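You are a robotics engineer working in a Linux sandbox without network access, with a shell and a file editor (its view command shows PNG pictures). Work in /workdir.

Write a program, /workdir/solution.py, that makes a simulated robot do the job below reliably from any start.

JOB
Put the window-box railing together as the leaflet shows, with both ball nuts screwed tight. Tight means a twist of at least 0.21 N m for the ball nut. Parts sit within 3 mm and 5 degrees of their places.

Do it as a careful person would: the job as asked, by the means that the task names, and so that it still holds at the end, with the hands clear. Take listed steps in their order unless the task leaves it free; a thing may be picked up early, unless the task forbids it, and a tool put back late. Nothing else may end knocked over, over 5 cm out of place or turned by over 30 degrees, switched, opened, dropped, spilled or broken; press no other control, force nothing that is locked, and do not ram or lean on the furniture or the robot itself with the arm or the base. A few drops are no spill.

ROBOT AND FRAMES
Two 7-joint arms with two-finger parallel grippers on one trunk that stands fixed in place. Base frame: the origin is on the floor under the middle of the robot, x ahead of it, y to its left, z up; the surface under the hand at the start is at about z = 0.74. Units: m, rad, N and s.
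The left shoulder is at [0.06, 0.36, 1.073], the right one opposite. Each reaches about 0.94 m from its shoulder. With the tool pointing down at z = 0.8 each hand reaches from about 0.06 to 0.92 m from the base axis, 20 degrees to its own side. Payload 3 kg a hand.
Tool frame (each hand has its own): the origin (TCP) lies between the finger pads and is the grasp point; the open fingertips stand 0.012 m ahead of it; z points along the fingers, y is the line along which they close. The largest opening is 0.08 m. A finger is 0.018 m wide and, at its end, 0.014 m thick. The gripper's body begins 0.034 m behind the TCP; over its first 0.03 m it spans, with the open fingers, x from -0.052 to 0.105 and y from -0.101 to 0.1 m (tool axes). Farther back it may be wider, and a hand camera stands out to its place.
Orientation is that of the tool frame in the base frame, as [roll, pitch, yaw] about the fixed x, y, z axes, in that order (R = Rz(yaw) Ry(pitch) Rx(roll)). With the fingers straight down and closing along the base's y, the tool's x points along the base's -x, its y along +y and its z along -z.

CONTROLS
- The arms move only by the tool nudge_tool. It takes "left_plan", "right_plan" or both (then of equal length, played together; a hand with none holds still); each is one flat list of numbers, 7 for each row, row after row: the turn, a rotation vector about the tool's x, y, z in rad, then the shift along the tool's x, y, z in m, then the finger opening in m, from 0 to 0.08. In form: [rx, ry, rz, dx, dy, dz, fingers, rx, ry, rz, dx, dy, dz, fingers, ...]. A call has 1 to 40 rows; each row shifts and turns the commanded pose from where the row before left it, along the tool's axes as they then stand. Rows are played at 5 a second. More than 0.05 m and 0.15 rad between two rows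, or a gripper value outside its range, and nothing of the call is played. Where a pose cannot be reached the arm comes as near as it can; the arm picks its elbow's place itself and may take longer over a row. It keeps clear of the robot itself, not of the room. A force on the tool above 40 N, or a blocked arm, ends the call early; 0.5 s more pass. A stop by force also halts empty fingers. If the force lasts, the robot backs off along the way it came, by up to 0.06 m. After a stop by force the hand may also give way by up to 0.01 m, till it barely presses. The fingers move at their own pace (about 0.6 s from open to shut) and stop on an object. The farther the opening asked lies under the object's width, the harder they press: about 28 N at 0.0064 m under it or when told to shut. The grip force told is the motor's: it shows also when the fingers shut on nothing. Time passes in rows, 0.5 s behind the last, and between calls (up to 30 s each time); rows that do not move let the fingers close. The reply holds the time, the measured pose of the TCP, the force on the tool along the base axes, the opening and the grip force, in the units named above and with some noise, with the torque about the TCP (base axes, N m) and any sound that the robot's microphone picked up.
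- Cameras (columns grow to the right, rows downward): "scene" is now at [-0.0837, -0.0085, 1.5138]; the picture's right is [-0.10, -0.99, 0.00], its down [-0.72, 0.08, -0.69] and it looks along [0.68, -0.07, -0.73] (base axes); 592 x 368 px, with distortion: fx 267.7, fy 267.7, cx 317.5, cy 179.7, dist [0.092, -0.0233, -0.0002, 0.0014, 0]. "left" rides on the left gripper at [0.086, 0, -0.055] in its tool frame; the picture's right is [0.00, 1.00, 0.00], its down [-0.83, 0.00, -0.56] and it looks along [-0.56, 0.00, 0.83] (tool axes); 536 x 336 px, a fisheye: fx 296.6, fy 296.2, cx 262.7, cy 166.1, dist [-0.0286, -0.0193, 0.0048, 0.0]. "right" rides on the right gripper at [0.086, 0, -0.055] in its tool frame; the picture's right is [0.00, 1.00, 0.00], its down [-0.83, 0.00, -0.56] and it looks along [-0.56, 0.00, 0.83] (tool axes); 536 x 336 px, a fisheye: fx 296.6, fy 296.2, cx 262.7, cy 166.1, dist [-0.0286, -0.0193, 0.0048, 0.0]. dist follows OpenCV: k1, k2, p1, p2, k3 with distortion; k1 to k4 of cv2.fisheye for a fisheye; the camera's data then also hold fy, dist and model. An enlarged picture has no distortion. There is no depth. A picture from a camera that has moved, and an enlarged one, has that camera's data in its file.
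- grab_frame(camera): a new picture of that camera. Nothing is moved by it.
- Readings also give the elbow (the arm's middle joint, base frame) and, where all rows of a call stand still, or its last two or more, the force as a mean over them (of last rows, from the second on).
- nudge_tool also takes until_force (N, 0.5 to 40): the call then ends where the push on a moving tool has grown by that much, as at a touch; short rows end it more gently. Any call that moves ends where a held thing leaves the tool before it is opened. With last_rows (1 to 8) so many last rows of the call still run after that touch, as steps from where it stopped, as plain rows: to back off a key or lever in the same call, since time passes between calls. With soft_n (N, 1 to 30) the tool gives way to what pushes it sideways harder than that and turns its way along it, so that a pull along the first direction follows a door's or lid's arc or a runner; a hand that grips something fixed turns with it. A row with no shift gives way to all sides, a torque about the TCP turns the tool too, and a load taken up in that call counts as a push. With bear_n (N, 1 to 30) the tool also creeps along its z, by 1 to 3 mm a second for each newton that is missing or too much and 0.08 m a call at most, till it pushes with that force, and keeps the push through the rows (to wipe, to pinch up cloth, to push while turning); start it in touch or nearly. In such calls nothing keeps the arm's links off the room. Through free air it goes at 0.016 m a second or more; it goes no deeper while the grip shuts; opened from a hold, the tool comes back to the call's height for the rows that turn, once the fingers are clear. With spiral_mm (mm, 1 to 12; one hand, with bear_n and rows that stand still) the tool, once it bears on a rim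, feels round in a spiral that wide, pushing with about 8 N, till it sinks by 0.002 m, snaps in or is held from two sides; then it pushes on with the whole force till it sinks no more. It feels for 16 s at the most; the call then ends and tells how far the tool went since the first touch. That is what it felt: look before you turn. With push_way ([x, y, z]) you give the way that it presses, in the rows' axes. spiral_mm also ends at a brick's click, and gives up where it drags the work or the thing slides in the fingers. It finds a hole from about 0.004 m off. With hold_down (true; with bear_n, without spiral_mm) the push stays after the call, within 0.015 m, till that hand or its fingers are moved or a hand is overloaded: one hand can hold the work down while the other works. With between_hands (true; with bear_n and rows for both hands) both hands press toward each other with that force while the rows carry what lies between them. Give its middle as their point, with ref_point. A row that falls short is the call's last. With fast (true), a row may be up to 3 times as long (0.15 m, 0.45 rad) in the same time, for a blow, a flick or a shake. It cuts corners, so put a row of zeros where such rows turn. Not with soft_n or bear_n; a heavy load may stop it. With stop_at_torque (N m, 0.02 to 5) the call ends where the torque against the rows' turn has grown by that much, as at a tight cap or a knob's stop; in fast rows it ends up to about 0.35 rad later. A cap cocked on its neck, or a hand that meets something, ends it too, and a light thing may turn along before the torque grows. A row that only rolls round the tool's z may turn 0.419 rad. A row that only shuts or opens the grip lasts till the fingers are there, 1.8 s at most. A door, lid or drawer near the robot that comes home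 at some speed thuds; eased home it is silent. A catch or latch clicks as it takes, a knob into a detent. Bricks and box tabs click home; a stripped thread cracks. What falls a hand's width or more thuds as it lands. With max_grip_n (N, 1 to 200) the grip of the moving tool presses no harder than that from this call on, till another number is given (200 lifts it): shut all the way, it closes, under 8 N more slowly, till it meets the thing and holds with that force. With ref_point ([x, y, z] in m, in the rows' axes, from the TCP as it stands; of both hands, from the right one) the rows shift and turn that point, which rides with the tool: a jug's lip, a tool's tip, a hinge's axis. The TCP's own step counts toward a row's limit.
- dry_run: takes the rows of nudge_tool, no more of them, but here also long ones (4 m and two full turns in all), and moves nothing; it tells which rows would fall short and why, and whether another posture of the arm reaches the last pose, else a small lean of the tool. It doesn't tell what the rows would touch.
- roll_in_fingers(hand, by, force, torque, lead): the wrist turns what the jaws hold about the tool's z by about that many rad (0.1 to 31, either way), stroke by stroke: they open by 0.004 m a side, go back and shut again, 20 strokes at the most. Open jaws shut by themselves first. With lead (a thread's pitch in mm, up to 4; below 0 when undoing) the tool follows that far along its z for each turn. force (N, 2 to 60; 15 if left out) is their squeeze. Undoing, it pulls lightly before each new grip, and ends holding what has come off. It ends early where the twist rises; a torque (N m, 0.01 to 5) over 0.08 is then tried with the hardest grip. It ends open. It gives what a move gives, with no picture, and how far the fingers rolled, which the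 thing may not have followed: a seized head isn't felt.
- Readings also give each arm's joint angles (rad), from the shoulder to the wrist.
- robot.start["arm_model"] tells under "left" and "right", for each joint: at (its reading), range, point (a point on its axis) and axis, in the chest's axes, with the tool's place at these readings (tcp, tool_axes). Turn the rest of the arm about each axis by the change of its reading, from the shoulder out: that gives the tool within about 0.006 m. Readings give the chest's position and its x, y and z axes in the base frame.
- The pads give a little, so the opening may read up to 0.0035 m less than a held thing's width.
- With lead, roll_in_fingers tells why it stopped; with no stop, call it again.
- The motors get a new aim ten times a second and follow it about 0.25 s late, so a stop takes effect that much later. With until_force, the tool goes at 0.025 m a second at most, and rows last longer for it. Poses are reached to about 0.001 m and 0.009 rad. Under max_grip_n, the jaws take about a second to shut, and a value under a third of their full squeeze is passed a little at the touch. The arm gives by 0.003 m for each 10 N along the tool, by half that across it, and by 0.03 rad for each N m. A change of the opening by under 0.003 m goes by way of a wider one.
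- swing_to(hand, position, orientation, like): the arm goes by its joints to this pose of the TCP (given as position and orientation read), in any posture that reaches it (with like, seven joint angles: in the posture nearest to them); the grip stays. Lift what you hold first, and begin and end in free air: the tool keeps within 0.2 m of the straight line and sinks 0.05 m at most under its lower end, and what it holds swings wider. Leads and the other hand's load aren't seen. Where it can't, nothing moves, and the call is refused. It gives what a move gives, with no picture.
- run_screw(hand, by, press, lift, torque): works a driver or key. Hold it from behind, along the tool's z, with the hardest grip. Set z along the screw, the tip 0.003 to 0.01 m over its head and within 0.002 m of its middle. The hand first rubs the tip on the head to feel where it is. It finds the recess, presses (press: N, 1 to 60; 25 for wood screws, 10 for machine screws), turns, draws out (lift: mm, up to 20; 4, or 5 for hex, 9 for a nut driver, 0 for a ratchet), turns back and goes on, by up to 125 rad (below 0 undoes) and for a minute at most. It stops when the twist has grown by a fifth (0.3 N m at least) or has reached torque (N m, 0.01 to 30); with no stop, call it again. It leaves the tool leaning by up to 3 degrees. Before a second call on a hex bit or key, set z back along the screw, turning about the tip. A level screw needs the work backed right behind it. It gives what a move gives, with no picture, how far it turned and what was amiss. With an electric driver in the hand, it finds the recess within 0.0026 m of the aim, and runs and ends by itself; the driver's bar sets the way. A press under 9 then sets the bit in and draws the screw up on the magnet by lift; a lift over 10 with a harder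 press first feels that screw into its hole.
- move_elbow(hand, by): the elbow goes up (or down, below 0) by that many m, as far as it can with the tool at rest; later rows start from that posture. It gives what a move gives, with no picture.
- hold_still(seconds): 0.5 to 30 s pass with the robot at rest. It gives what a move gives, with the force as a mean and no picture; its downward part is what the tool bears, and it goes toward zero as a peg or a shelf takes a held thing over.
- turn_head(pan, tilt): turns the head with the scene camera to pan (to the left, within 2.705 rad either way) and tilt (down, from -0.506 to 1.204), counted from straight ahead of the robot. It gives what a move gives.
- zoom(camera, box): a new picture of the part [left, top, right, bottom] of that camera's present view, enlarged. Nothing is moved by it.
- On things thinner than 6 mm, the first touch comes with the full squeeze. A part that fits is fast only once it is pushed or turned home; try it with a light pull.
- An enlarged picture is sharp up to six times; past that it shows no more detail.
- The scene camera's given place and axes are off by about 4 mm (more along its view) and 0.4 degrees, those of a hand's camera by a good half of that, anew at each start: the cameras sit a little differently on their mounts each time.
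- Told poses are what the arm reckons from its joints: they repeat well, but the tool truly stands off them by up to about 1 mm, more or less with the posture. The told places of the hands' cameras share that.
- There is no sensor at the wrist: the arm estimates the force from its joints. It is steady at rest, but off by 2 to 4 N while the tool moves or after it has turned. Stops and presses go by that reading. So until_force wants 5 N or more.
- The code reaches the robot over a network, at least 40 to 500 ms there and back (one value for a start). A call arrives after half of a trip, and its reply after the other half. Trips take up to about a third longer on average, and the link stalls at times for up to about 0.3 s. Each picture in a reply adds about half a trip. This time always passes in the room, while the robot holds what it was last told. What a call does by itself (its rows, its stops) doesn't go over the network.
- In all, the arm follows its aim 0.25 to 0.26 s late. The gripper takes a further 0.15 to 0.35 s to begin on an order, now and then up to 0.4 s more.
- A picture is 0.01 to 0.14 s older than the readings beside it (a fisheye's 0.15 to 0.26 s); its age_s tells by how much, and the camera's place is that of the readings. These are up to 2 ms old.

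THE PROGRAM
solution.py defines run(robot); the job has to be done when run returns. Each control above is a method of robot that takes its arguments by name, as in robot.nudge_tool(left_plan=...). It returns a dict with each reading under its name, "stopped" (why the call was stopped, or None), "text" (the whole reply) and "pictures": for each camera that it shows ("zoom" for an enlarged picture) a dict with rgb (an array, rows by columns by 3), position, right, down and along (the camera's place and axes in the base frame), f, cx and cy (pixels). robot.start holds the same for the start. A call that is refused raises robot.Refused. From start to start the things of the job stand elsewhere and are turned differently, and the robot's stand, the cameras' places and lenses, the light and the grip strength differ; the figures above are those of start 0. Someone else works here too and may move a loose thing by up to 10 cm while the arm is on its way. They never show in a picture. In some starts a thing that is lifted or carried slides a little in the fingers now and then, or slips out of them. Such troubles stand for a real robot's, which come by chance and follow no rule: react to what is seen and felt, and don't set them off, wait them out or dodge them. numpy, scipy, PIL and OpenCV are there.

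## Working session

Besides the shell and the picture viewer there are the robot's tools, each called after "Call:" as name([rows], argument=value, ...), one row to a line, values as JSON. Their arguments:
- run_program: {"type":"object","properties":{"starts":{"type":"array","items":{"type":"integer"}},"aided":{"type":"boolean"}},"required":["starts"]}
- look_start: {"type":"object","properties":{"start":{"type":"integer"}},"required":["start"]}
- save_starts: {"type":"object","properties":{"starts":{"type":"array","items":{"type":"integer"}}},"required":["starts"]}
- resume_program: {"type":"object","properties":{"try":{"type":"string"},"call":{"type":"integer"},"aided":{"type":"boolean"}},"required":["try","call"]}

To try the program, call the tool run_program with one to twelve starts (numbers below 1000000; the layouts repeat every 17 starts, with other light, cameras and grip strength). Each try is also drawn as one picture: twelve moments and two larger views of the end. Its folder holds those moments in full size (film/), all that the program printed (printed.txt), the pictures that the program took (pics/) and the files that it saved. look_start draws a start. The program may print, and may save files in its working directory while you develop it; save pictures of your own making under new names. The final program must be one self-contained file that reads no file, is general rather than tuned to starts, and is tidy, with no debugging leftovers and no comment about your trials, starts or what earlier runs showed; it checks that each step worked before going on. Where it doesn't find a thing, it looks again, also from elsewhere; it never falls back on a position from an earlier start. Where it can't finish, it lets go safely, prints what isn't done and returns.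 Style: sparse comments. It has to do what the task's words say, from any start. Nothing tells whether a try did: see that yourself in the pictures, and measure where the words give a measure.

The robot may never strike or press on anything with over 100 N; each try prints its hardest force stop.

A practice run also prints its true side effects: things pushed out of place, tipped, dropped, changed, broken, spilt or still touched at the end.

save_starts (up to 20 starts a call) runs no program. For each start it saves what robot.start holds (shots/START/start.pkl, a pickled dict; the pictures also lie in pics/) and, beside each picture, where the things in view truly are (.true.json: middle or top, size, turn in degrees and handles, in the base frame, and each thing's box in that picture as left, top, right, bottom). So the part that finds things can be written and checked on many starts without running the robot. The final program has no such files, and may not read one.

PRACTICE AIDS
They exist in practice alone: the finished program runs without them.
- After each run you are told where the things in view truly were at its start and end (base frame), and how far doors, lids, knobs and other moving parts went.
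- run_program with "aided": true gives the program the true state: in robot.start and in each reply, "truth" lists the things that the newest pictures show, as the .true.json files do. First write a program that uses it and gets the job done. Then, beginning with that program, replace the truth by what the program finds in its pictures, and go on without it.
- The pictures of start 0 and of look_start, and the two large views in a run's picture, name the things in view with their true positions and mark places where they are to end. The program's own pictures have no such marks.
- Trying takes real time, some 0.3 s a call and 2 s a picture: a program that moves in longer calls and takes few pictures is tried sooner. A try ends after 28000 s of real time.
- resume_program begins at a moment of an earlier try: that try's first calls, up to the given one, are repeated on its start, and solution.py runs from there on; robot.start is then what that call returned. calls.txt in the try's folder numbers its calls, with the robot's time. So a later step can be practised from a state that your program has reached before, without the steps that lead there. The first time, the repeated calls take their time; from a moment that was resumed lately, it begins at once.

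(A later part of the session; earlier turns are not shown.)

View /workdir/m.png

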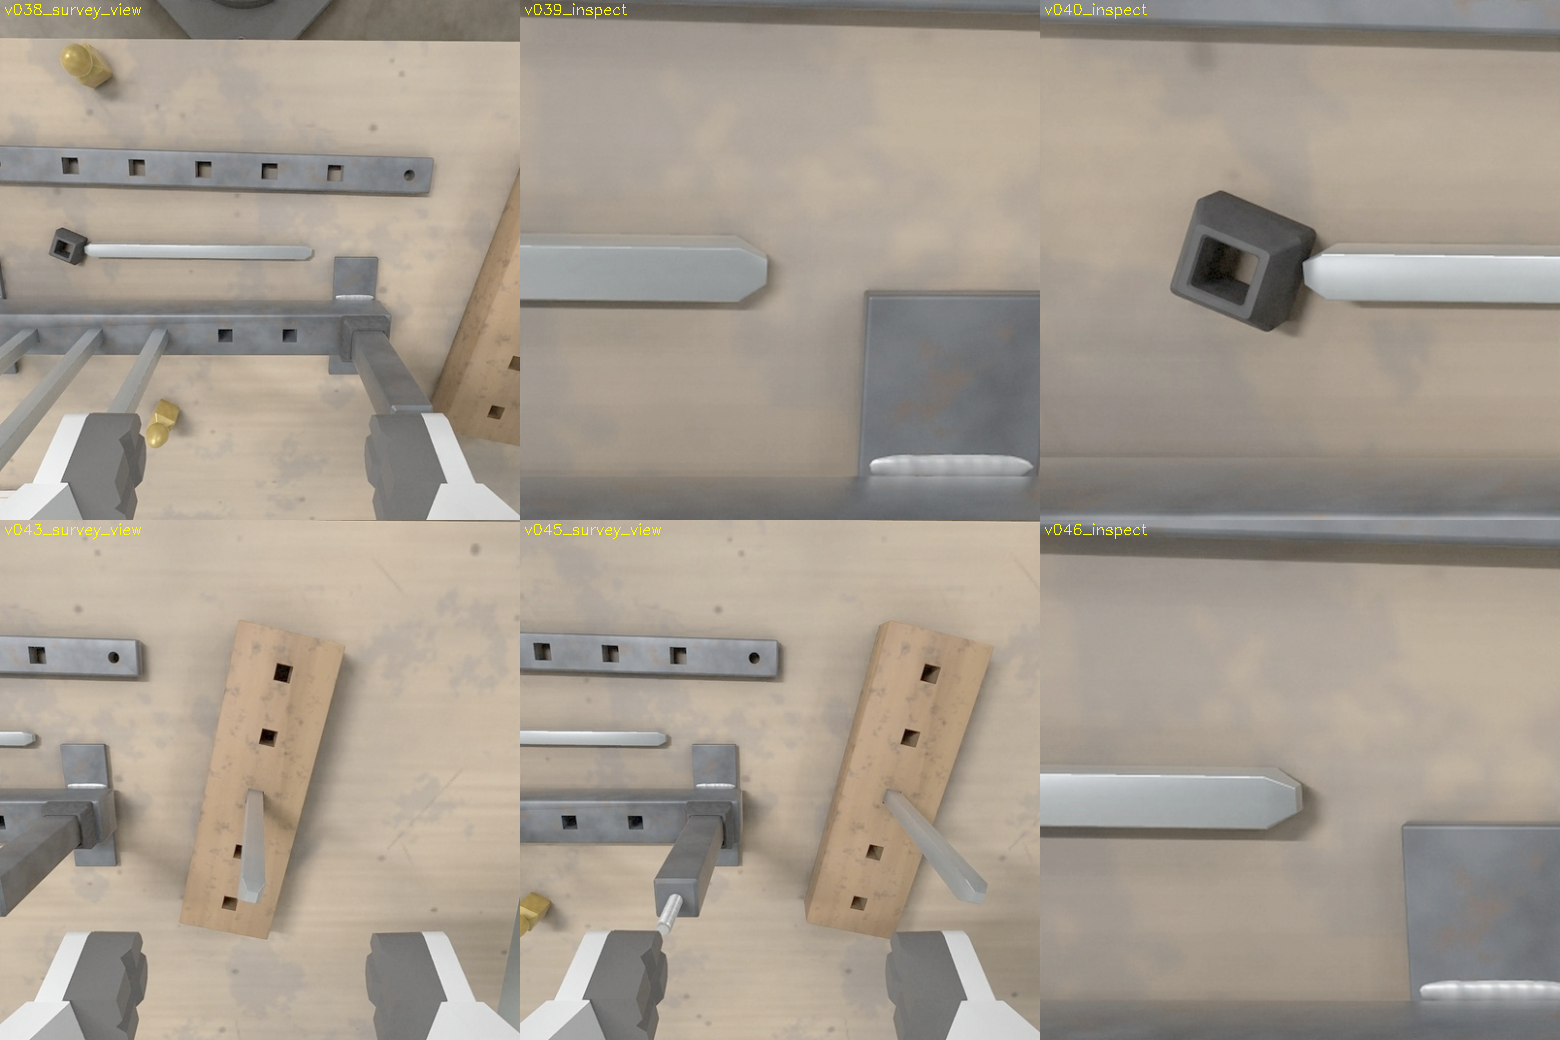

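```bash
cd /workdir && ls && wc -l src/*.py && cat src/e_plan.py
```

```text
ba0.py
cal_left.npy
cal_right.npy
cl.py
crop.py
dbg.py
dims.py
drops.py
e1.py
e10.py
e2.py
e3.py
e4.py
e5.py
e6.py
e7.py
e8.py
e9.py
ed.py
exp1.py
exp10.py
exp11.py
exp12.py
exp13.py
exp14.py
exp15.py
exp2.py
exp3.py
exp4.py
exp5.py
exp6.py
exp7.py
exp8.py
exp9.py
final_v7.py
final_v8_untested.py
leaflets.pkl
lg.py
lib0.py
m.png
mk.py
mont.py
mz.py
names.py
o1.txt
o2.txt
o3.txt
off.py
off2.py
pics
pk.py
probe.py
runs
shots
solution.py
src
src_v1
src_v2
src_v3
src_v4
src_v5
src_v6
src_v7
src_v8
start0
t1.py
t10.py
t11.py
t12.py
t13.py
t14.py
t15.py
t16.py
t17.py
t18.py
t19.py
t2.py
t20.py
t21.py
t22.py
t23.py
t24.py
t25.py
t26.py
t27.py
t28.py
t29.py
t3.py
t30.py
t31.py
t32.py
t33.py
t34.py
t35.py
t36.py
t37.py
t38.py
t39.py
t4.py
t40.py
t41.py
t42.py
t5.py
t50.py
t51.py
t52.py
t53.py
t54.py
t55.py
t6.py
t7.py
t8.py
t9.py
tri.py
  142 src/a_geom.py
   92 src/b_parts.py
  339 src/c_view.py
  198 src/d_arm.py
  289 src/e_plan.py
  728 src/f_job.py
 1788 total


# ---------------------------------------------------------------- planning

PALM = np.array([[(-0.021, -0.102, -0.1), (0.021, 0.102, -0.034)], [(-0.032, -0.09, -0.1), (0.032, 0.09, -0.07)],
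                 [(-0.053, -0.018, -0.09), (-0.02, 0.018, -0.046)], [(0.02, -0.015, -0.095), (0.094, 0.015, -0.049)],
                 [(0.02, -0.015, -0.085), (0.106, 0.015, -0.06)], [(-0.048, 0, -0.15), (0.03, 0.092, -0.1)],
                 [(-0.01, -0.102, -0.125), (0.01, 0, -0.1)]])
PALM_CORNERS = np.array([corner for box in PALM for corner in itertools.product(*box.T)])
TIPS = np.array([(-0.009, 0, 0.012), (0.009, 0, 0.012)])
LEANS = [0, 0.15, -0.15, 0.3, -0.3, 0.42, -0.42, 0.55, -0.55, -0.7, -0.85]
SLANT, PADS, MOST_DROP, PEEK = -1.2, 0.007, 0.06, 0.06

# source and goal are the part's poses as the grasp sees them; grasp is the tool's pose in that frame.
Move = namedtuple('Move', 'cost arm grasp goal part source opening', defaults=(None, None, None))


def hand_boxes(opening, load=None):
    """Boxes round the hand, its fingers and what it holds, in the tool's frame."""
    w = opening / 2
    finger = np.array([[(-0.009, w, -0.007), (0.009, w + 0.0145, 0.012)],
                       [(-0.01, w + 0.005, -0.02), (0.01, w + 0.021, -0.007)],
                       [(-0.0105, w + 0.005, -0.036), (0.0105, w + 0.027, -0.02)]])
    boxes = [PALM, finger, np.sort(finger * (1, -1, 1), axis=1)]
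    if load is not None:
        for piece in np.array_split(load[np.argsort(load[:, np.argmax(np.ptp(load, axis=0))])], 4):
            boxes.append([[piece.min(0), piece.max(0)]])
    return np.concatenate(boxes)


def cloud(things):
    return np.vstack([np.zeros((0, 3))] + [apply(thing.pose, thing.shape.dots) for thing in things])


def gap(arm, q, boxes, dots):
    """The arm's least distance from the dots and the table at the joint angles q, exact up to 0.04 m."""
    T, capsules = arm.links(q)
    P = apply(inv(T), dots)
    P = P[((P > boxes.min((0, 1)) - 0.04) & (P < boxes.max((0, 1)) + 0.04)).all(1)]
    least = min(box_gap(P, boxes), apply(T, PALM_CORNERS)[:, 2].min() - TABLE - 0.002)
    for a, b, radius in capsules:
        P = dots[dots[:, 2] > min(a[2], b[2]) - radius - 0.05] - a
        along = np.clip(P @ (b - a) / ((b - a) @ (b - a)), 0, 1)
        least = min(least, norm(P - along[:, None] * (b - a), axis=1).min(initial=1) - radius - 0.01,
                    min(a[2], b[2]) - radius - TABLE)
    return least


def path_gap(arm, postures, boxes, dots, enough=0.0):
    """The least gap on the way through the postures, or the first one found under enough."""
    least = 1
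    for a, b in zip(postures, postures[1:]):
        length = norm(arm.forward(a)[0][:3, 3] - arm.forward(b)[0][:3, 3]) + 0.15 * np.abs(a - b).max()
        for t in np.linspace(0, 1, int(length / 0.025) + 2):
            least = min(least, gap(arm, a + t * (b - a), boxes, dots))
            if least < enough:
                return least
    return least


def postures_for(arm, poses, near=None):
    """Joint angles for the poses, if one leads smoothly to the next."""
    postures = [near]
    for T in poses:
        q = arm.solve(T, postures[-1])
        if q is None or (postures[-1] is not None and np.abs(q - postures[-1]).max() > 2):
            return None
        postures.append(q)
    return postures[1:]


def path_cost(arm, poses, boxes, dots):
    """What speaks against taking the hand through the poses; infinite where it can't be done."""
    postures = postures_for(arm, poses)
    least = path_gap(arm, postures, boxes, dots, 0.0028) if postures else 0
    if least < 0.0028:
        return np.inf
    q, across = postures[0], -arm.side * poses[0][1, 3]
    return (40 * max(0, 0.014 - least) + 0.03 * (q[6] - arm.limits[6].mean()) ** 2 + 1.5 * max(0, 0.95 - q[3])
            + max(0, across - 0.1))


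def raised(grasp, rests):
    """The grasp drawn up till the fingertips clear the table in each of the part's rests."""
    for rest in rests:
        grasp = shifted(grasp, rest[2, :3] * max(0, TABLE + 0.002 - apply(rest @ grasp, TIPS)[:, 2].min()))
    return grasp


def grasp_for(kind, lean, side=1, rests=(upright(0, 0),)):
    """A grasp that closes along the part's x."""
    return raised(hand_pose(Z * KIT[kind].hold, side * np.pi / 2, lean) @ frame(-Z * 0.004), rests)


def variants(kind, T):
    return [T @ frame(rot=Z * 2 * np.pi * k / KIT[kind].turns) for k in range(KIT[kind].turns)]


def overlook(arm, T):
    """The tool pose T drawn back along the fingers till it is above the work, or a little where that is too far."""
    high = T @ frame(Z * max((1.0 - T[2, 3]) * T[2, 2] ** 2, 0.09) / T[2, 2])
    return high if arm.solve(high) is not None else T @ frame(-Z * PEEK)


def slanted(grasp, share=1.0):
    """The grasp turned about the pads towards a slant at which the hand can pass down beside a post."""
    turn = share * (SLANT - np.arctan2(grasp[1, 2], -grasp[2, 2]))
    return frame(Z * PADS, X * turn) @ frame(-Z * PADS) @ grasp


def lift_for(move):
    if move.goal is None:
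        return PICKET_LENGTH + 0.02
    return 0.05 if move.part.kind == 'picket' and not move.part.fallen else 0.015


def by_cost(moves):
    return sorted((move for move in moves if move.cost < np.inf), key=lambda move: move.cost)


def fittings(arm, kind, entry, grasp, dots):
    """Ways to put a part on, given its pose at the entry. A view across the railing is the best."""
    kit, moves = KIT[kind], []
    for T in variants(kind, entry):
        deep = shifted(T, -Z * kit.depth)
        poses = [deep @ grasp, shifted(T, Z * 0.025) @ grasp]
        if 'collar' in kind:
            if T[0, 1] > 0.5:
                continue
            low = shifted(T, Z * (kit.seat + MOST_DROP - kit.entry))
            poses = [low @ slanted(grasp)] + [deep @ slanted(grasp, share) for share in (1, 0.5)] + poses
        cost = path_cost(arm, poses, hand_boxes(kit.width + 0.01), dots)
        moves.append(Move(cost + 0.15 * abs(T[1, 1]), arm, grasp, T))
    return by_cost(moves)


def ways_to_fit(arms, kind, entry, dots):
    """The easiest of them for each arm and lean. The rail and the nuts want an upright hand."""
    return [move._replace(cost=move.cost + 1.5 * abs(lean) + 0.1 * arm.parked)
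            for arm in arms for lean in (LEANS[:1] if kind in ('rail', 'ball nut') else LEANS[:-1])
            for move in fittings(arm, kind, entry, grasp_for(kind, lean), dots)[:1]]


def fitting_moves(puts, part):
    """Moves that take a part straight to its place. A fallen picket is taken by either end, to hang upright."""
    if not part.fallen:
        return [move._replace(part=part, source=source, opening=KIT[part.kind].width)
                for move in puts for source in variants(part.kind, part.pose)]
    arms = {move.arm for move in puts if part.kind == 'picket'}
    ends = [(part.pose, part.tilt), (part.pose @ frame(Z * PICKET_LENGTH, Y * np.pi), np.pi - part.tilt)]
    return [Move(1.5 * abs(lean) + 0.1 * arm.parked, arm, grasp_for('picket', lean - side * tilt, side, [source]),
                 None, part, source, KIT['picket'].width)
            for arm in arms for source, tilt in ends for side in (1, -1) for lean in LEANS[:5]]


def shifting_moves(arms, part):
    """Moves that leave a part as it rests, with the goal at the origin. The fingers may turn it or push it aside."""
    kit, corners, moves = KIT[part.kind], part.corners, []
    rest = resting(part.kind, min(kit.rests, key=lambda tilt: abs(tilt - part.tilt)))
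    middle = part.middle if part.fallen else apply(part.pose, Z * kit.hold)
    length = np.ptp(part.shape.corners[:, 2]) * part.fallen
    for turn, along, aside in itertools.product(np.arange(24) * np.pi / 12, {0, 0.2, -0.2}, (0, 0.017, -0.017)):
        yaw, skew = yaw_of(part.pose) + np.pi / 2 + turn, wrap(turn, np.pi / 2)
        point, across = middle + along * length * part.pose[:3, 2], hand_pose(middle, yaw)[:3, 1]
        width = 2 * np.abs((corners - point) @ across - aside).max()
        if width <= OPEN - 0.01 and (length or not along):
            source = shifted(part.spun(skew), across * ((point - middle) @ across + aside))
            for lean in LEANS[:1] if part.kind == 'rail' else LEANS:
                grasp = inv(source) @ hand_pose(point + across * aside, yaw, lean) @ frame(-Z * 0.004)
                grasp = raised(grasp, (source, shifted(rest, Z * TABLE)))
                cost = (1.5 * abs(lean) + 3 * abs(along)
                        + 55 * min(abs(width - kit.width), 0.01) + 10 * max(0, width - kit.width))
                moves += [Move(cost + 0.1 * arm.parked, arm, grasp, rest, part, source, width) for arm in arms]
    return moves


def righting_moves(arms, part):
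    """Moves that tip a fallen part towards upright, with the goal at the origin."""
    rest, moves = resting(part.kind, max(KIT[part.kind].rights, part.tilt - 1.5)), []
    sources = [T for T in variants(part.kind, part.pose) if abs(T[2, 0]) < 0.2 and T[2, 1] > -0.2]
    for arm, source, side, lean in itertools.product(arms, sources, (1, -1), LEANS):
        grasp = grasp_for(part.kind, lean - side * part.tilt, side, (source, shifted(rest, Z * TABLE)))
        drop = max(0, 0.006 - apply(rest @ grasp, PALM_CORNERS)[:, 2].min())
        if drop < 0.008:
            moves.append(Move(abs(lean) + 30 * drop + 0.1 * arm.parked, arm, grasp, shifted(rest, Z * drop),
                              part, source, KIT[part.kind].width))
    return moves


def easiest(moves, dots, limit=np.inf, slack=0.0):
    """The moves whose picks can be made at a cost within the slack of the best, with the fingers' opening."""
    found = []
    for move in by_cost(moves):
        T = move.source @ move.grasp
        if move.cost < limit and postures_for(move.arm, [T, shifted(T, Z * lift_for(move))]):
            over = overlook(move.arm, T)
            for spare, penalty in ((0.02, 0), (0.01, 0.1)):
                opening = min(move.opening + spare, OPEN)
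                cost = path_cost(move.arm, [T, over], hand_boxes(opening), dots)
                if move.cost + cost < limit and norm((over - T)[:3, 3]) < PEEK + 0.01:
                    way_out = way_up(move.arm, over, move.arm.solve(over), 1.04, hand_boxes(opening), dots)
                    cost += 0.6 if way_out else np.inf
                if move.cost + cost + penalty < limit:
                    found.append(move._replace(cost=move.cost + cost + penalty, opening=opening))
                    limit = min(limit, found[-1].cost + slack)
                    if cost < 0.3:
                        break
    return [move for move in by_cost(found) if move.cost <= limit]


def set_down_cost(move, goal, dots):
    T = goal @ move.grasp
    return path_cost(move.arm, [shifted(T, Z * 0.04), T, T @ frame(-Z * 0.055)],
                     hand_boxes(move.opening - 0.008), dots)


def way_up(arm, T, q, height, boxes, dots):
    """A pose with the hand at the height, straight away from T through free air, and its joint angles."""
    if height <= T[2, 3] + 0.003:
        return T, q
    inward = (arm.points[0] - T[:3, 3]) * (1, 1, 0)
    inward /= norm(inward)
    enough = min(0.004, gap(arm, q, boxes, dots) - 0.001)
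    for way in (Z, T[:3, 2] / T[2, 2], Z + 0.3 * inward, Z + 0.6 * inward, Z + inward):
        poses = [shifted(T, way * t * (height - T[2, 3])) for t in (0.5, 1)]
        postures = postures_for(arm, poses, q)
        if postures and path_gap(arm, [q] + postures, boxes, dots, enough) >= enough:
            return poses[1], postures[1]
    return None


def high_route(arm, T, q, boxes, dots):
    """Rises as far as needed, swings over and comes down to T: the swing's first pose, last pose and posture."""
    for room, height in itertools.product((0.025, 0.008), (0, 1.0, 1.04, 1.08, 1.13, 1.18, 1.23, 1.28)):
        start = way_up(arm, arm.pose, arm.joints, height, boxes, dots)
        end = way_up(arm, T, q, height, boxes, dots)
        if start and end and path_gap(arm, [start[1], end[1]], boxes, dots, room) >= room:
            return start[0], *end
    return None


def low_route(arm, T, q, boxes, dots, inland):
    """Poses that keep a load low, round a corner if need be. They rise just before T, far from the table's edges."""
    here, there = arm.pose[:3, 3], T[:3, 3]
    corners = np.array([corner for box in boxes for corner in itertools.product(*box.T)])
    turns = [arm.pose[:3, :3], T[:3, :3], (frame(rot=Z * (np.pi - yaw_of(T))) @ T)[:3, :3]]
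    last, last_room = (*there, 1), np.clip(gap(arm, q, boxes, dots) - 0.001, 0.005, 0.012)

    @functools.cache
    def posture(node):
        return arm.solve(frame(node[:3], turns[node[3]]))

    @functools.cache
    def leg(start, end):
        a, b, room = posture(start), posture(end), last_room if end == last else 0.012
        if a is None or b is None or gap(arm, b, boxes, dots) < room:
            return None
        poses = [frame((1 - t) * np.array(start[:3]) + t * np.array(end[:3]), arm.forward(a + t * (b - a))[0][:3, :3])
                 for t in np.linspace(0, 1, int(np.abs(a - b).max() / 0.4) + 2)[1:]]
        postures = min(apply(U, corners)[:, 2].min() for U in poses) > TABLE + 0.015 and postures_for(arm, poses, a)
        return poses if postures and path_gap(arm, [a] + postures, boxes, dots, room) >= room else None

    spots = [here, there] + [there + r * np.array([np.cos(a), np.sin(a), 0])
                             for r in (0.06, 0.085, 0.11, 0.14, 0.2) for a in np.arange(12) * np.pi / 6]
    bends = [here] + [here - X * ahead for ahead in (0.07, 0.14, 0.21, 0.28) if inland(here - X * ahead) > 0.07]
    routes, clearance = [], apply(arm.pose, corners)[:, 2].min() - TABLE
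    for height, risk in ((0.035, 0.2), (0.075, 0.25), (0.11, 0.33), (0.2, 0.75), (0.3, 0.95)):
        start = way_up(arm, arm.pose, arm.joints, here[2] + height - clearance, boxes, dots)
        for spot, bend, turn in itertools.product(spots, bends, (1, 2)) if start else ():
            first, z = (*start[0][:3, 3], 0), start[0][2, 3]
            cost = (norm((spot - there)[:2]) + risk * (norm((spot - bend)[:2]) + norm(bend - here) + 0.1)
                    + 0.01 * turn + 2 * np.clip(spot[0] - there[0], 0, 0.07) + 2 * max(0, 0.15 - inland(spot)))
            rest = [(*spot[:2], z, turn), (*spot[:2], max(z, there[2]), turn), last]
            routes += [(cost, [first] + rest)] if bend is here else [
                (cost + 0.01 + 2 * max(0, 0.12 - inland(bend)), [first, (*bend[:2], z, k)] + rest) for k in (turn, 0)]
    for _, nodes in sorted(routes):
        legs = [(a, b) for a, b in zip(nodes, nodes[1:]) if a != b]
        if all(leg(*ends) for ends in legs[::-1]):
            return [frame(nodes[0][:3], turns[0])] + [U for ends in legs for U in leg(*ends)][:-1] + [T]
    return None


def retreat(arm, boxes, dots):
    """A pose a little farther up, on the way that leaves the hand the most room."""
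    inward = (arm.points[0] - arm.pose[:3, 3]) * (1, 1, 0)
    ways = [Z, Z - arm.pose[:3, 2], Z + inward / norm(inward), 0.3 * Z - arm.pose[:3, 2]]
    ways = [0.1 * way / norm(way) for way in ways]
    return shifted(arm.pose, max(ways, key=lambda way: min(
        0.02, *(box_gap(apply(inv(shifted(arm.pose, t * way)), dots), boxes) for t in (0.1, 0.25, 0.5, 0.75, 1)))))
```

```bash
cd /workdir && sed -n 1,420p src/f_job.py
```

```text
# ---------------------------------------------------------------- the job

SURVEY = {'right': [(-0.1, -0.22), (-0.1, -0.46), (0.11, -0.46), (0.13, -0.2), (0.15, -0.03)],
          'left': [(-0.1, 0.05), (-0.1, 0.42), (0.11, 0.36), (0.15, 0.08)]}
TWIST = 0.27
PATIENCE = 25
HANDLE, HANDLE_OPENING = hand_pose((0, 0, 0.078), np.pi, SLANT) @ frame(-Z * 0.002), 0.026
SLIDES = [(-0.07, 0, 0), (-0.11, 0, 0), (0.06, 0, 0), (0.09, 0, 0), (0, 0.07, 0), (0, -0.07, 0)]


class Job:
    def __init__(self, robot):
        self.robot = robot
        self.arms = [Arm(robot, 'right'), Arm(robot, 'left')]
        self.base = self.rack = self.leaflet = self.table = self.shore = self.bare = self.home = None
        self.loose, self.fitted, self.grasps, self.doubts = [], {}, [], []

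    # ---- what is where

    def things(self, but=()):
        everything = [self.base, self.rack, self.leaflet, *self.loose, *self.fitted.values()]
        return [thing for thing in everything if thing is not None and thing not in but]

    def railing(self):
        return [self.base, *self.fitted.values()]

    def shift_railing(self, change):
        for thing in self.railing():
            thing.pose = change @ thing.pose

    def obstacles(self, part=None):
        return cloud(self.things([part]))

    def place(self, kind, y, level='seat'):
        return self.base.pose @ frame((0, y, getattr(KIT[kind], level)))

    def inland(self, point):
        """How far a point is from the table's edges."""
        return self.shore[tuple(np.clip((point[:2] - CORNER) / CELL, 0, np.array(CELLS) - 1).astype(int))]

    def missing(self):
        have = [thing.kind for thing in self.things()]
        lacking = {kind: len(KIT[kind].places) - have.count(kind) for kind in KIT}
        return {kind: count for kind, count in lacking.items() if count > 0}

    def is_new(self, thing):
        core = thing.shape.bounds.mean(1) + 0.7 * (thing.shape.bounds - thing.shape.bounds.mean(1))
        return thing.kind in self.missing() and box_gap(apply(inv(thing.pose), self.obstacles()), core) > 0

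    def is_gone(self, view, part):
        self.prepare([view], [part])
        return part.kind != 'picket' and view.shows(part) > 0.5 and likeness([view], part) < 0.2

    def prepare(self, views, but=()):
        prepare(views, table_grid(self.base.pose[:2, 3] if self.base else (0.62, 0), (0.21, 0.5)), self.things(but))
        return views

    def scene_views(self, pan, tilt):
        self.robot.turn_head(pan=pan, tilt=tilt)
        self.robot.hold_still(seconds=0.5)
        lens = self.robot.start['pictures']['scene']
        boxes = [np.array([left, -0.4, left + 0.9, 0.4]) * lens['f'] + [lens['cx'], lens['cy']] * 2
                 for left in (-0.7, -0.2)]
        return self.prepare([View(self.robot.zoom(camera='scene', box=[int(v) for v in box])['pictures']['zoom'])
                             for box in boxes])

    def find_work(self):
        """Finds the base and the leaflet with the head's camera."""
        for pan, tilt in ((0, 0.72), (-0.2, 0.62), (0.2, 0.85), (0.45, 0.7), (-0.45, 0.75)):
            views = self.scene_views(pan, tilt)
            if self.base is None:
                self.base = next((base for score, base in find(views, 'base', 3) if score > 0.5), None)
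            pose, support = max((find_leaflet(view) for view in views), key=lambda found: found[1])
            if self.leaflet is None and support > 0.35:
                self.leaflet = Thing('leaflet', pose)
            if self.base and self.leaflet:
                return
        if self.base is None:
            raise Trouble('the base is not in sight')

    def survey_view(self, arm, spot, distance=0.45):
        for lean in (-0.3, -0.15, 0, 0.15, 0.3):
            T = arm.eye_pose((*spot[:2], TABLE), distance, 0, lean)
            T = shifted(T, Z * max(0, 1.07 - T[2, 3]))
            if arm.solve(T) is not None:
                arm.opening = OPEN
                self.travel(arm, T)
                return [arm.look((*spot[:2], TABLE), 0.2)]
        return []

    def get_bearings(self, arm):
        """Looks over the arm's side of the table, and at the base from all round to calibrate the hand's camera."""
        views = sum((self.survey_view(arm, apply(self.base.pose, (*spot, 0))) for spot in SURVEY[arm.name]), [])
        base, _ = settle([v for v in views if v.shows(self.base) > 0.3], self.base, 0.021, 0.003, (-0.02, 0, 0.02))
        y, close = arm.side * POSTS[1], []
        post = [(0, y, STUD_TOP), (0, y, 0.02), (0, 0.65 * y, TUBE_TOP)]
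        for yaw, lean in ((0, 0.35), (1.2, 0), (0, 0), (-1.2, 0), (-2.4, 0)):
            T = hand_pose(apply(base, (0, y, 0.3)), yaw * arm.side, lean)
            if arm.solve(T) is not None:
                self.travel(arm, T)
                close.append(arm.look(apply(base, post), 0.015))
        arm.mount, base, support = calibrate(close + views, base)
        if support < 0.5:
            raise Trouble('the base cannot be measured')
        self.base.pose = base
        return views

    def measure_leaflet(self, views):
        """The hands' pictures tell its place far better than the head's."""
        showing = [v for v in views if self.leaflet and v.shows(self.leaflet) > 0.1]
        if showing:
            pose, support = settle(showing, self.leaflet, 0.054, 0.003, np.arange(-0.12, 0.121, 0.015))
            if support > 0.4:
                self.leaflet.pose = pose

    def find_pickets(self, views):
        """Finds the rack and the pickets that stand in it."""
        if 'picket' in self.missing() and not any(part.kind == 'picket' for part in self.loose):
            found = find(self.prepare(views, [self.rack]), 'rack', 2, self.table)
            self.rack = next((rack for score, rack in found if score > 0.3), self.rack)
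        for x in SLOTS if self.rack and 'picket' in self.missing() else ():
            picket = Thing('picket', self.rack.pose @ frame((x, 0, SLOT_FLOOR)))
            if all(norm(picket.middle - other.middle) > 0.02 for other in self.loose):
                showing = [v for v in self.prepare(views) if v.shows(picket) > 0.4]
                if showing:
                    pose = search(showing, picket.shape, [picket.pose], 0.009, 0.0015)
                    picket.pose, support = refine(showing, picket.shape, pose, (0.002, 0.002, 0, 0.01, 0.01, 0))
                    if support > 0.5 and likeness(showing, picket) > 0.2 and 'picket' in self.missing():
                        self.loose.append(picket)

    def survey(self):
        for arm in self.arms:
            self.park(arm)
        self.find_work()
        views = sum((self.get_bearings(arm) for arm in self.arms), [])
        self.measure_leaflet(self.prepare(views, [self.leaflet]))
        self.table = table_cells(layer(self.prepare(views), 'table', 0), self.base.pose[:2, 3])
        self.shore = cv2.distanceTransform(self.table.astype(np.uint8), cv2.DIST_L2, 3) * CELL
        self.find_pickets(views)
        for kinds in (['rail'], ['post collar', 'ball nut', 'picket collar', 'finial']):
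            self.prepare(views)
            found = sum((find(views, kind, len(KIT[kind].places) + 3, self.table) for kind in kinds), [])
            for score, thing in sorted(found, key=lambda f: -f[0]):
                if score > 0.45 and self.is_new(thing):
                    self.loose.append(thing)
        self.bare = layer(self.prepare(views), 'table', 0) * self.table
        self.look_round(self.rack.middle if self.rack and 'picket' in self.missing() else self.base.middle)

    def find_base_again(self):
        """Measures the base anew, in case it has been moved with all that is on it."""
        arm = min(self.arms, key=lambda arm: arm.parked)
        views = sum((self.survey_view(arm, apply(self.base.pose, (-0.03, y, 0)), 0.5) for y in (-0.1, 0.1)), [])
        pose, support = settle(self.prepare(views, [self.base]), self.base, 0.012, 0.003, (-0.02, 0, 0.02))
        if support < 0.5:
            found = find(self.prepare(views, self.railing()), 'base', 2, self.table)
            pose = next((base.pose for score, base in found if score > 0.4), self.base.pose)
        half_turn = frame(rot=Z * np.pi * (abs(yaw_of(inv(self.base.pose) @ pose)) > 2))
        self.shift_railing(pose @ half_turn @ inv(self.base.pose))

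    def inspect(self, arm, thing, views):
        """Close pictures settle how a thing lies that the wide ones showed; gives a score and the thing."""
        if thing.kind != 'picket':
            return identify(self.prepare([arm.look(thing.corners, 0.025)]), thing)
        ends = self.prepare([arm.look(apply(thing.pose, Z * z), 0.02) for z in (0, PICKET_LENGTH)])
        thing.pose, support = refine(views + ends, thing.shape, thing.pose, (0.003, 0.002, 0.004, 0.02, 0.02, 0), 0.005,
                                     frame(Z * PICKET_LENGTH / 2))
        return support, thing

    def find_rail(self, arm, views):
        """Where the pictures show a stretch of the rail, looks at its two ends and adds it; tells whether it did."""
        for score, rail in find(self.prepare(views), 'rail', 2, self.table)[:1]:
            if score > 0.3:
                ends = sum((self.survey_view(arm, apply(rail.pose, Y * y), 0.38) for y in (-0.17, 0.17)), [])
                found = find(self.prepare(views + ends), 'rail', 3, self.table)
                self.loose += [thing for score, thing in found[:1] if score > 0.4 and self.is_new(thing)]
        return 'rail' not in self.missing()

    def find_strays(self, arm, views):
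        """Adds the missing parts that the last picture shows, whichever way up they lie."""
        self.find_pickets(views)
        self.prepare(views)
        found = [f for kind, count in self.missing().items() for tilt in KIT[kind].rests
                 for f in find(views, kind, count + 2, self.table, tilt)]
        tried = []
        for score, thing in sorted(found, key=lambda f: -f[0]):
            again = any(other.kind == thing.kind and norm(other.middle - thing.middle) < 0.02 for other in tried)
            if score > 0.35 and not again and self.is_new(thing) and views[-1].shows(thing) > 0.6:
                tried.append(thing)
                score, thing = self.inspect(arm, thing, views)
                if score > 0.5 and self.is_new(thing):
                    self.loose.append(thing)

    def look_round(self, near, first=True):
        """Looks for missing parts, first where they were seen last, then all over the table.

        The rail comes first, since a stretch of it may pass for a collar."""
        nearest = min(self.arms, key=lambda arm: norm(arm.points[0] - near) + 0.15 * arm.parked)
        spots = [(arm, apply(self.base.pose, (*spot, 0))) for arm in self.arms for spot in SURVEY[arm.name]]
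        spots += [(arm, spot + (0.05, -0.07 * arm.side, 0)) for arm, spot in spots]
        spots.sort(key=lambda s: norm(s[1] - near) + 0.3 * (s[0] is not nearest))
        views = []
        for arm, spot in [(nearest, near + (0, side, 0)) for side in (0, 0.1, -0.1)] + spots:
            for view in self.survey_view(arm, spot, 0.38) if self.missing() else ():
                views = views[-2:] + [view]
                self.loose = [part for part in self.loose if not self.is_gone(view, part)]
                if 'rail' not in self.missing():
                    self.find_strays(arm, views)
                elif self.find_rail(arm, views) and first:
                    return self.look_round(near, False)

    # ---- getting about

    def park(self, arm):
        if not arm.parked:
            self.fly(arm, hand_pose((0.3, arm.side * 0.62, 1.15), arm.side * 0.6))
            arm.parked = True

    def travel(self, arm, T):
        for other in self.arms:
            if other is not arm:
                self.park(other)
        arm.parked = False
        self.fly(arm, T)

    def fly(self, arm, T):
        """Goes to T by a free route. After rising or drawing back it plans anew, since the elbow may have wandered."""
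        q = arm.solve(T)
        if q is None:
            raise Trouble('a place is out of reach')
        dots = self.obstacles(arm.held)
        load = None if arm.held is None else apply(arm.grip, arm.held.shape.dots)
        boxes = hand_boxes(max(arm.width, arm.opening), load)
        for _ in range(8):
            route = arm.held and low_route(arm, T, q, boxes, dots, self.inland)
            if route:
                return arm.go(*route, step=0.024)
            start, end, posture = high_route(arm, T, q, boxes, dots) or (None, None, None)
            if start is arm.pose:
                arm.swing(posture)
                if end is not T:
                    arm.go(T)
                return
            if start is None and arm.pose[2, 3] > 1.15:
                break
            arm.go(retreat(arm, boxes, dots) if start is None else start)
        raise Trouble('there is no free way for the arm')

    # ---- picking

    def aim(self, move):
        """Looks at the part from over it; gives its pose as the grasp sees it."""
        arm, part = move.arm, move.part
        view, = self.prepare([arm.look(part.corners, 0.02)], [part])
        before = part.pose
        if part.kind == 'picket':
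            spread = (0.002, 0, 0.002, 0, 0.02, 0) if part.fallen else (0.001, 0.001, 0, 0.01, 0.01, 0.02)
            part.pose, support = refine([view], part.shape, before, spread, 0.004)
        else:
            part.pose, support = settle([view], part, 0.006, 0.001, turns_to_try(part))
        if support < 0.45 or (likeness([view], part) < 0.15 and clarity(view, part) < 0.45):
            raise Trouble(f'a {part.kind} is not where it was', part)
        return part.pose @ inv(before) @ move.source

    def take(self, move):
        arm, part = move.arm, move.part
        self.grasps.append(move.source @ move.grasp)
        self.travel(arm, overlook(arm, move.source @ move.grasp))
        arm.opening = move.opening
        source = self.aim(move)
        T = source @ move.grasp
        arm.home_in(T @ frame(-Z * 0.05), within=0.003)
        for _ in range(6):
            before = norm(arm.pose[:3, 3] - T[:3, 3])
            arm.move(T, step=0.02, until_force=8)
            short = norm(arm.pose[:3, 3] - T[:3, 3])
            if short < 0.001 or short > before - 0.002:
                break
        if short < 0.004:
            arm.set_fingers(0, max_grip_n=8 if move.goal is None else 200)
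        width = np.ptp(apply(inv(move.grasp), part.shape.corners)[:, 1])
        if short >= 0.004 or not width - 0.006 < arm.width < move.opening - 0.006:
            arm.set_fingers(move.opening, max_grip_n=200)
            arm.move(overlook(arm, T))
            raise Trouble(f'the grasp missed a {part.kind}', part)
        arm.held, arm.clasp, arm.origin = part, min(width, arm.width), source
        arm.grip = inv(move.grasp @ frame(apply(inv(T), arm.pose[:3, 3]) * (1, 0, 1)))
        arm.go(shifted(arm.pose, Z * lift_for(move)), step=0.015)

    def measure(self, arm, view, swing=0.16):
        """Finds how the part sits in the fingers, where it may have slid or turned."""
        part, T = arm.held, view.tool @ arm.grip
        self.prepare([view], [part])
        pads, step = frame(Z * KIT[part.kind].hold), min(0.08, 0.004 / part.shape.size)
        starts = [T @ pads @ frame(rot=X * a) @ inv(pads) for a in np.arange(-swing, swing + 1e-3, step)]
        slid = search([view], part.shape, starts, 0.009, 0.0015, T[:3, 1:3].T)
        spread = (0.0006, 0.001, 0.001, 0.02, 0.004, 0.004)
        fits = [refine([view], part.shape, U, spread, 0.003, pads) for U in (T, slid)]
        part.pose, support = fits[int(fits[1][1] > fits[0][1] + 0.08)]
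        if support < 0.45 or clarity(view, part) < 0.25:
            raise Trouble(f'a {part.kind} cannot be made out in the fingers', part)
        arm.grip = inv(view.tool) @ part.pose

    def hang(self, move, y):
        """Lets a picket swing upright in the fingers and grips it firmly; gives the move that takes it on."""
        arm = move.arm
        for force in (5, 200):
            arm.set_fingers(0, max_grip_n=force)
        pads, up = Z * KIT['picket'].hold, (arm.pose @ arm.grip)[2]
        arm.grip = arm.grip @ frame(pads, X * np.arctan2(-up[1], up[2])) @ frame(-pads)
        self.measure(arm, arm.look(apply(arm.pose @ arm.grip, bar(0.07, 0, 0.13))), 0.7)
        moves = fittings(arm, 'picket', self.place('picket', y, 'entry'), inv(arm.grip), self.obstacles(move.part))
        if not moves:
            raise Trouble('a picket hangs too crooked', move.part)
        return moves[0]._replace(part=move.part)

    # ---- fitting

    def sight(self, arm, y):
        """Measures the part in the hand and, in the same picture, its place; gives the place's pose at the entry."""
        part = arm.held
        entry = self.place(part.kind, y, 'entry')
        target = self.fitted['picket', y] if part.kind in ('picket collar', 'finial') else self.base
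        view = arm.look(np.vstack([apply(arm.pose @ arm.grip, part.shape.corners),
                                   apply(entry, bar(0.02, -0.045 * (part.kind != 'picket'), 0))]), 0.004)
        self.measure(arm, view)
        self.prepare([view], [target])
        if target is self.base:
            point = np.array([0, y, KIT[part.kind].entry])
            spread, axes = (0.002, 0.002, 0, 0, 0, 0.002), frame(point)
        else:
            point = Z * PICKET_LENGTH
            spread, axes = (0.0005, 0.0005, 0, 0.012, 0.012, 0.02), frame()
        pose, support = refine([view], target.shape, target.pose, spread, 0.003, axes)
        if support < 0.4:
            raise Trouble(f'the place for a {part.kind} cannot be made out')
        return frame(apply(pose, point), entry[:3, :3])

    def insert(self, move, y):
        """Puts the part on as deep as the hand can from above; gives its pose at the entry."""
        arm, kind, kit = move.arm, move.part.kind, KIT[move.part.kind]
        turn = frame(rot=(inv(self.base.pose) @ move.goal)[:3, :3])
        aside = -0.055 * X * (kind == 'rail')
        beyond = 0.003 * (kit.entry - kit.depth < kit.seat + 0.001)
        within, doubt = {'picket': (0.001, 0.008), 'rail': (0.0008, 0.0025)}.get(kind, (0.0005, 0.0025))
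        for attempt, sidestep in enumerate((0, 0.0012, -0.0012, 0)):
            place = self.place(kind, y, 'entry')
            above = shifted(place, Z * 0.025 + aside) @ turn @ inv(arm.grip)
            if attempt:
                arm.go(above)
            else:
                self.travel(arm, above)
            entry = self.sight(arm, y)
            points = foot = arm.grip[:3, 3]
            if kind == 'rail':
                # The rail hides most of the base, so this picture counts for half.
                entry = between(place, entry, 0.5) @ frame(Y * sidestep)
                points = apply(arm.grip, np.outer(POSTS, Y))
            entry = entry @ turn
            arm.home_in(shifted(entry, Z * (doubt + 0.0015)) @ inv(arm.grip), points, within)
            for step, force in ((0.005, 10), (0.002, 14)):
                arm.move(shifted(entry, -Z * (kit.depth + beyond)) @ inv(arm.grip), step=step, until_force=force)
                sunk = entry[2, 3] - apply(arm.pose, foot)[2]
                if sunk > kit.depth - doubt:
                    return entry
            arm.go(shifted(arm.pose, Z * (sunk + 0.025)), step=0.01)
        raise Trouble(f'a {kind} does not go on')

    def lower(self, arm):
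        """Swings the hand, with a light grip, out from over the bar, and slides the collar down beside it."""
        part, grasp, start = arm.held, inv(arm.grip), arm.pose @ arm.grip
        arm.set_fingers(0, max_grip_n=5)
        arm.follow([shifted(start, -Z * 0.008 * min(t, 1)) @ slanted(grasp, t)
                    for t in (*np.linspace(0.04, 1.04, 26), 1.02, 1)])
        arm.grip = inv(slanted(grasp))
        boxes, dots = hand_boxes(arm.width + 0.011), self.obstacles(part)
        for drop in np.arange(0, MOST_DROP + 0.001, 0.005):
            T = shifted(start, Z * (TABLE + TUBE_TOP + drop - start[2, 3])) @ slanted(grasp)
            q = arm.solve(T, arm.joints)
            if q is not None and gap(arm, q, boxes, dots) > 0.005:
                break
        arm.move(T, step=0.01, until_force=12, max_grip_n=10)

    def screw(self, arm, entry):
        """Runs the nut down its stud, and tries it with the hardest grip; tells whether it bore TWIST."""
        arm.held, tight = None, False
        T = shifted(entry, -Z * KIT['ball nut'].depth) @ grasp_for('ball nut', 0)
        if norm(rotvec(inv(arm.pose) @ T)) > 0.04:
            arm.set_fingers(0.04)
            arm.home_in(T)
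        for i, by in enumerate((16, 16, 8, 5, 5, 5)):
            stopped = arm.call('roll_in_fingers', hand=arm.name, by=by, force=20, torque=TWIST, lead=1.25)['stopped']
            arm.opening = 0.046
            if stopped or i > 1:
                start = frame(T[:3, 3] - Z * 0.006, arm.pose[:3, :3]) @ frame(rot=-Z * 0.6)
                arm.home_in(start)
                arm.set_fingers(0, max_grip_n=200)
                stopped = arm.play([[0, 0, 0.05, 0, 0, 0, 0]] * 8, stop_at_torque=TWIST)['stopped']
                tight, gone = bool(stopped) and rotvec(inv(start) @ arm.pose)[2] < 0.3, arm.width < 0.02
                arm.set_fingers(0.046)
                if tight or gone:
                    break
        arm.move(arm.pose @ frame(-Z * 0.055))
        return tight

    def let_go(self, arm):
        """Opens the fingers a little and draws them back as far as there is room."""
        part = arm.held
        part.pose, arm.held = arm.pose @ arm.grip, None
        arm.set_fingers(arm.width + 0.011, max_grip_n=200)
        boxes, dots = hand_boxes(arm.opening), self.obstacles(part)
        enough = min(0.004, gap(arm, arm.joints, boxes, dots) - 0.001)
        for back in (0.055, 0.04, 0.025):
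            T = arm.pose @ frame(-Z * back)
            q = arm.solve(T, arm.joints)
            if q is None or path_gap(arm, [arm.joints, q], boxes, dots, enough) >= enough:
                arm.move(T)
                return
```

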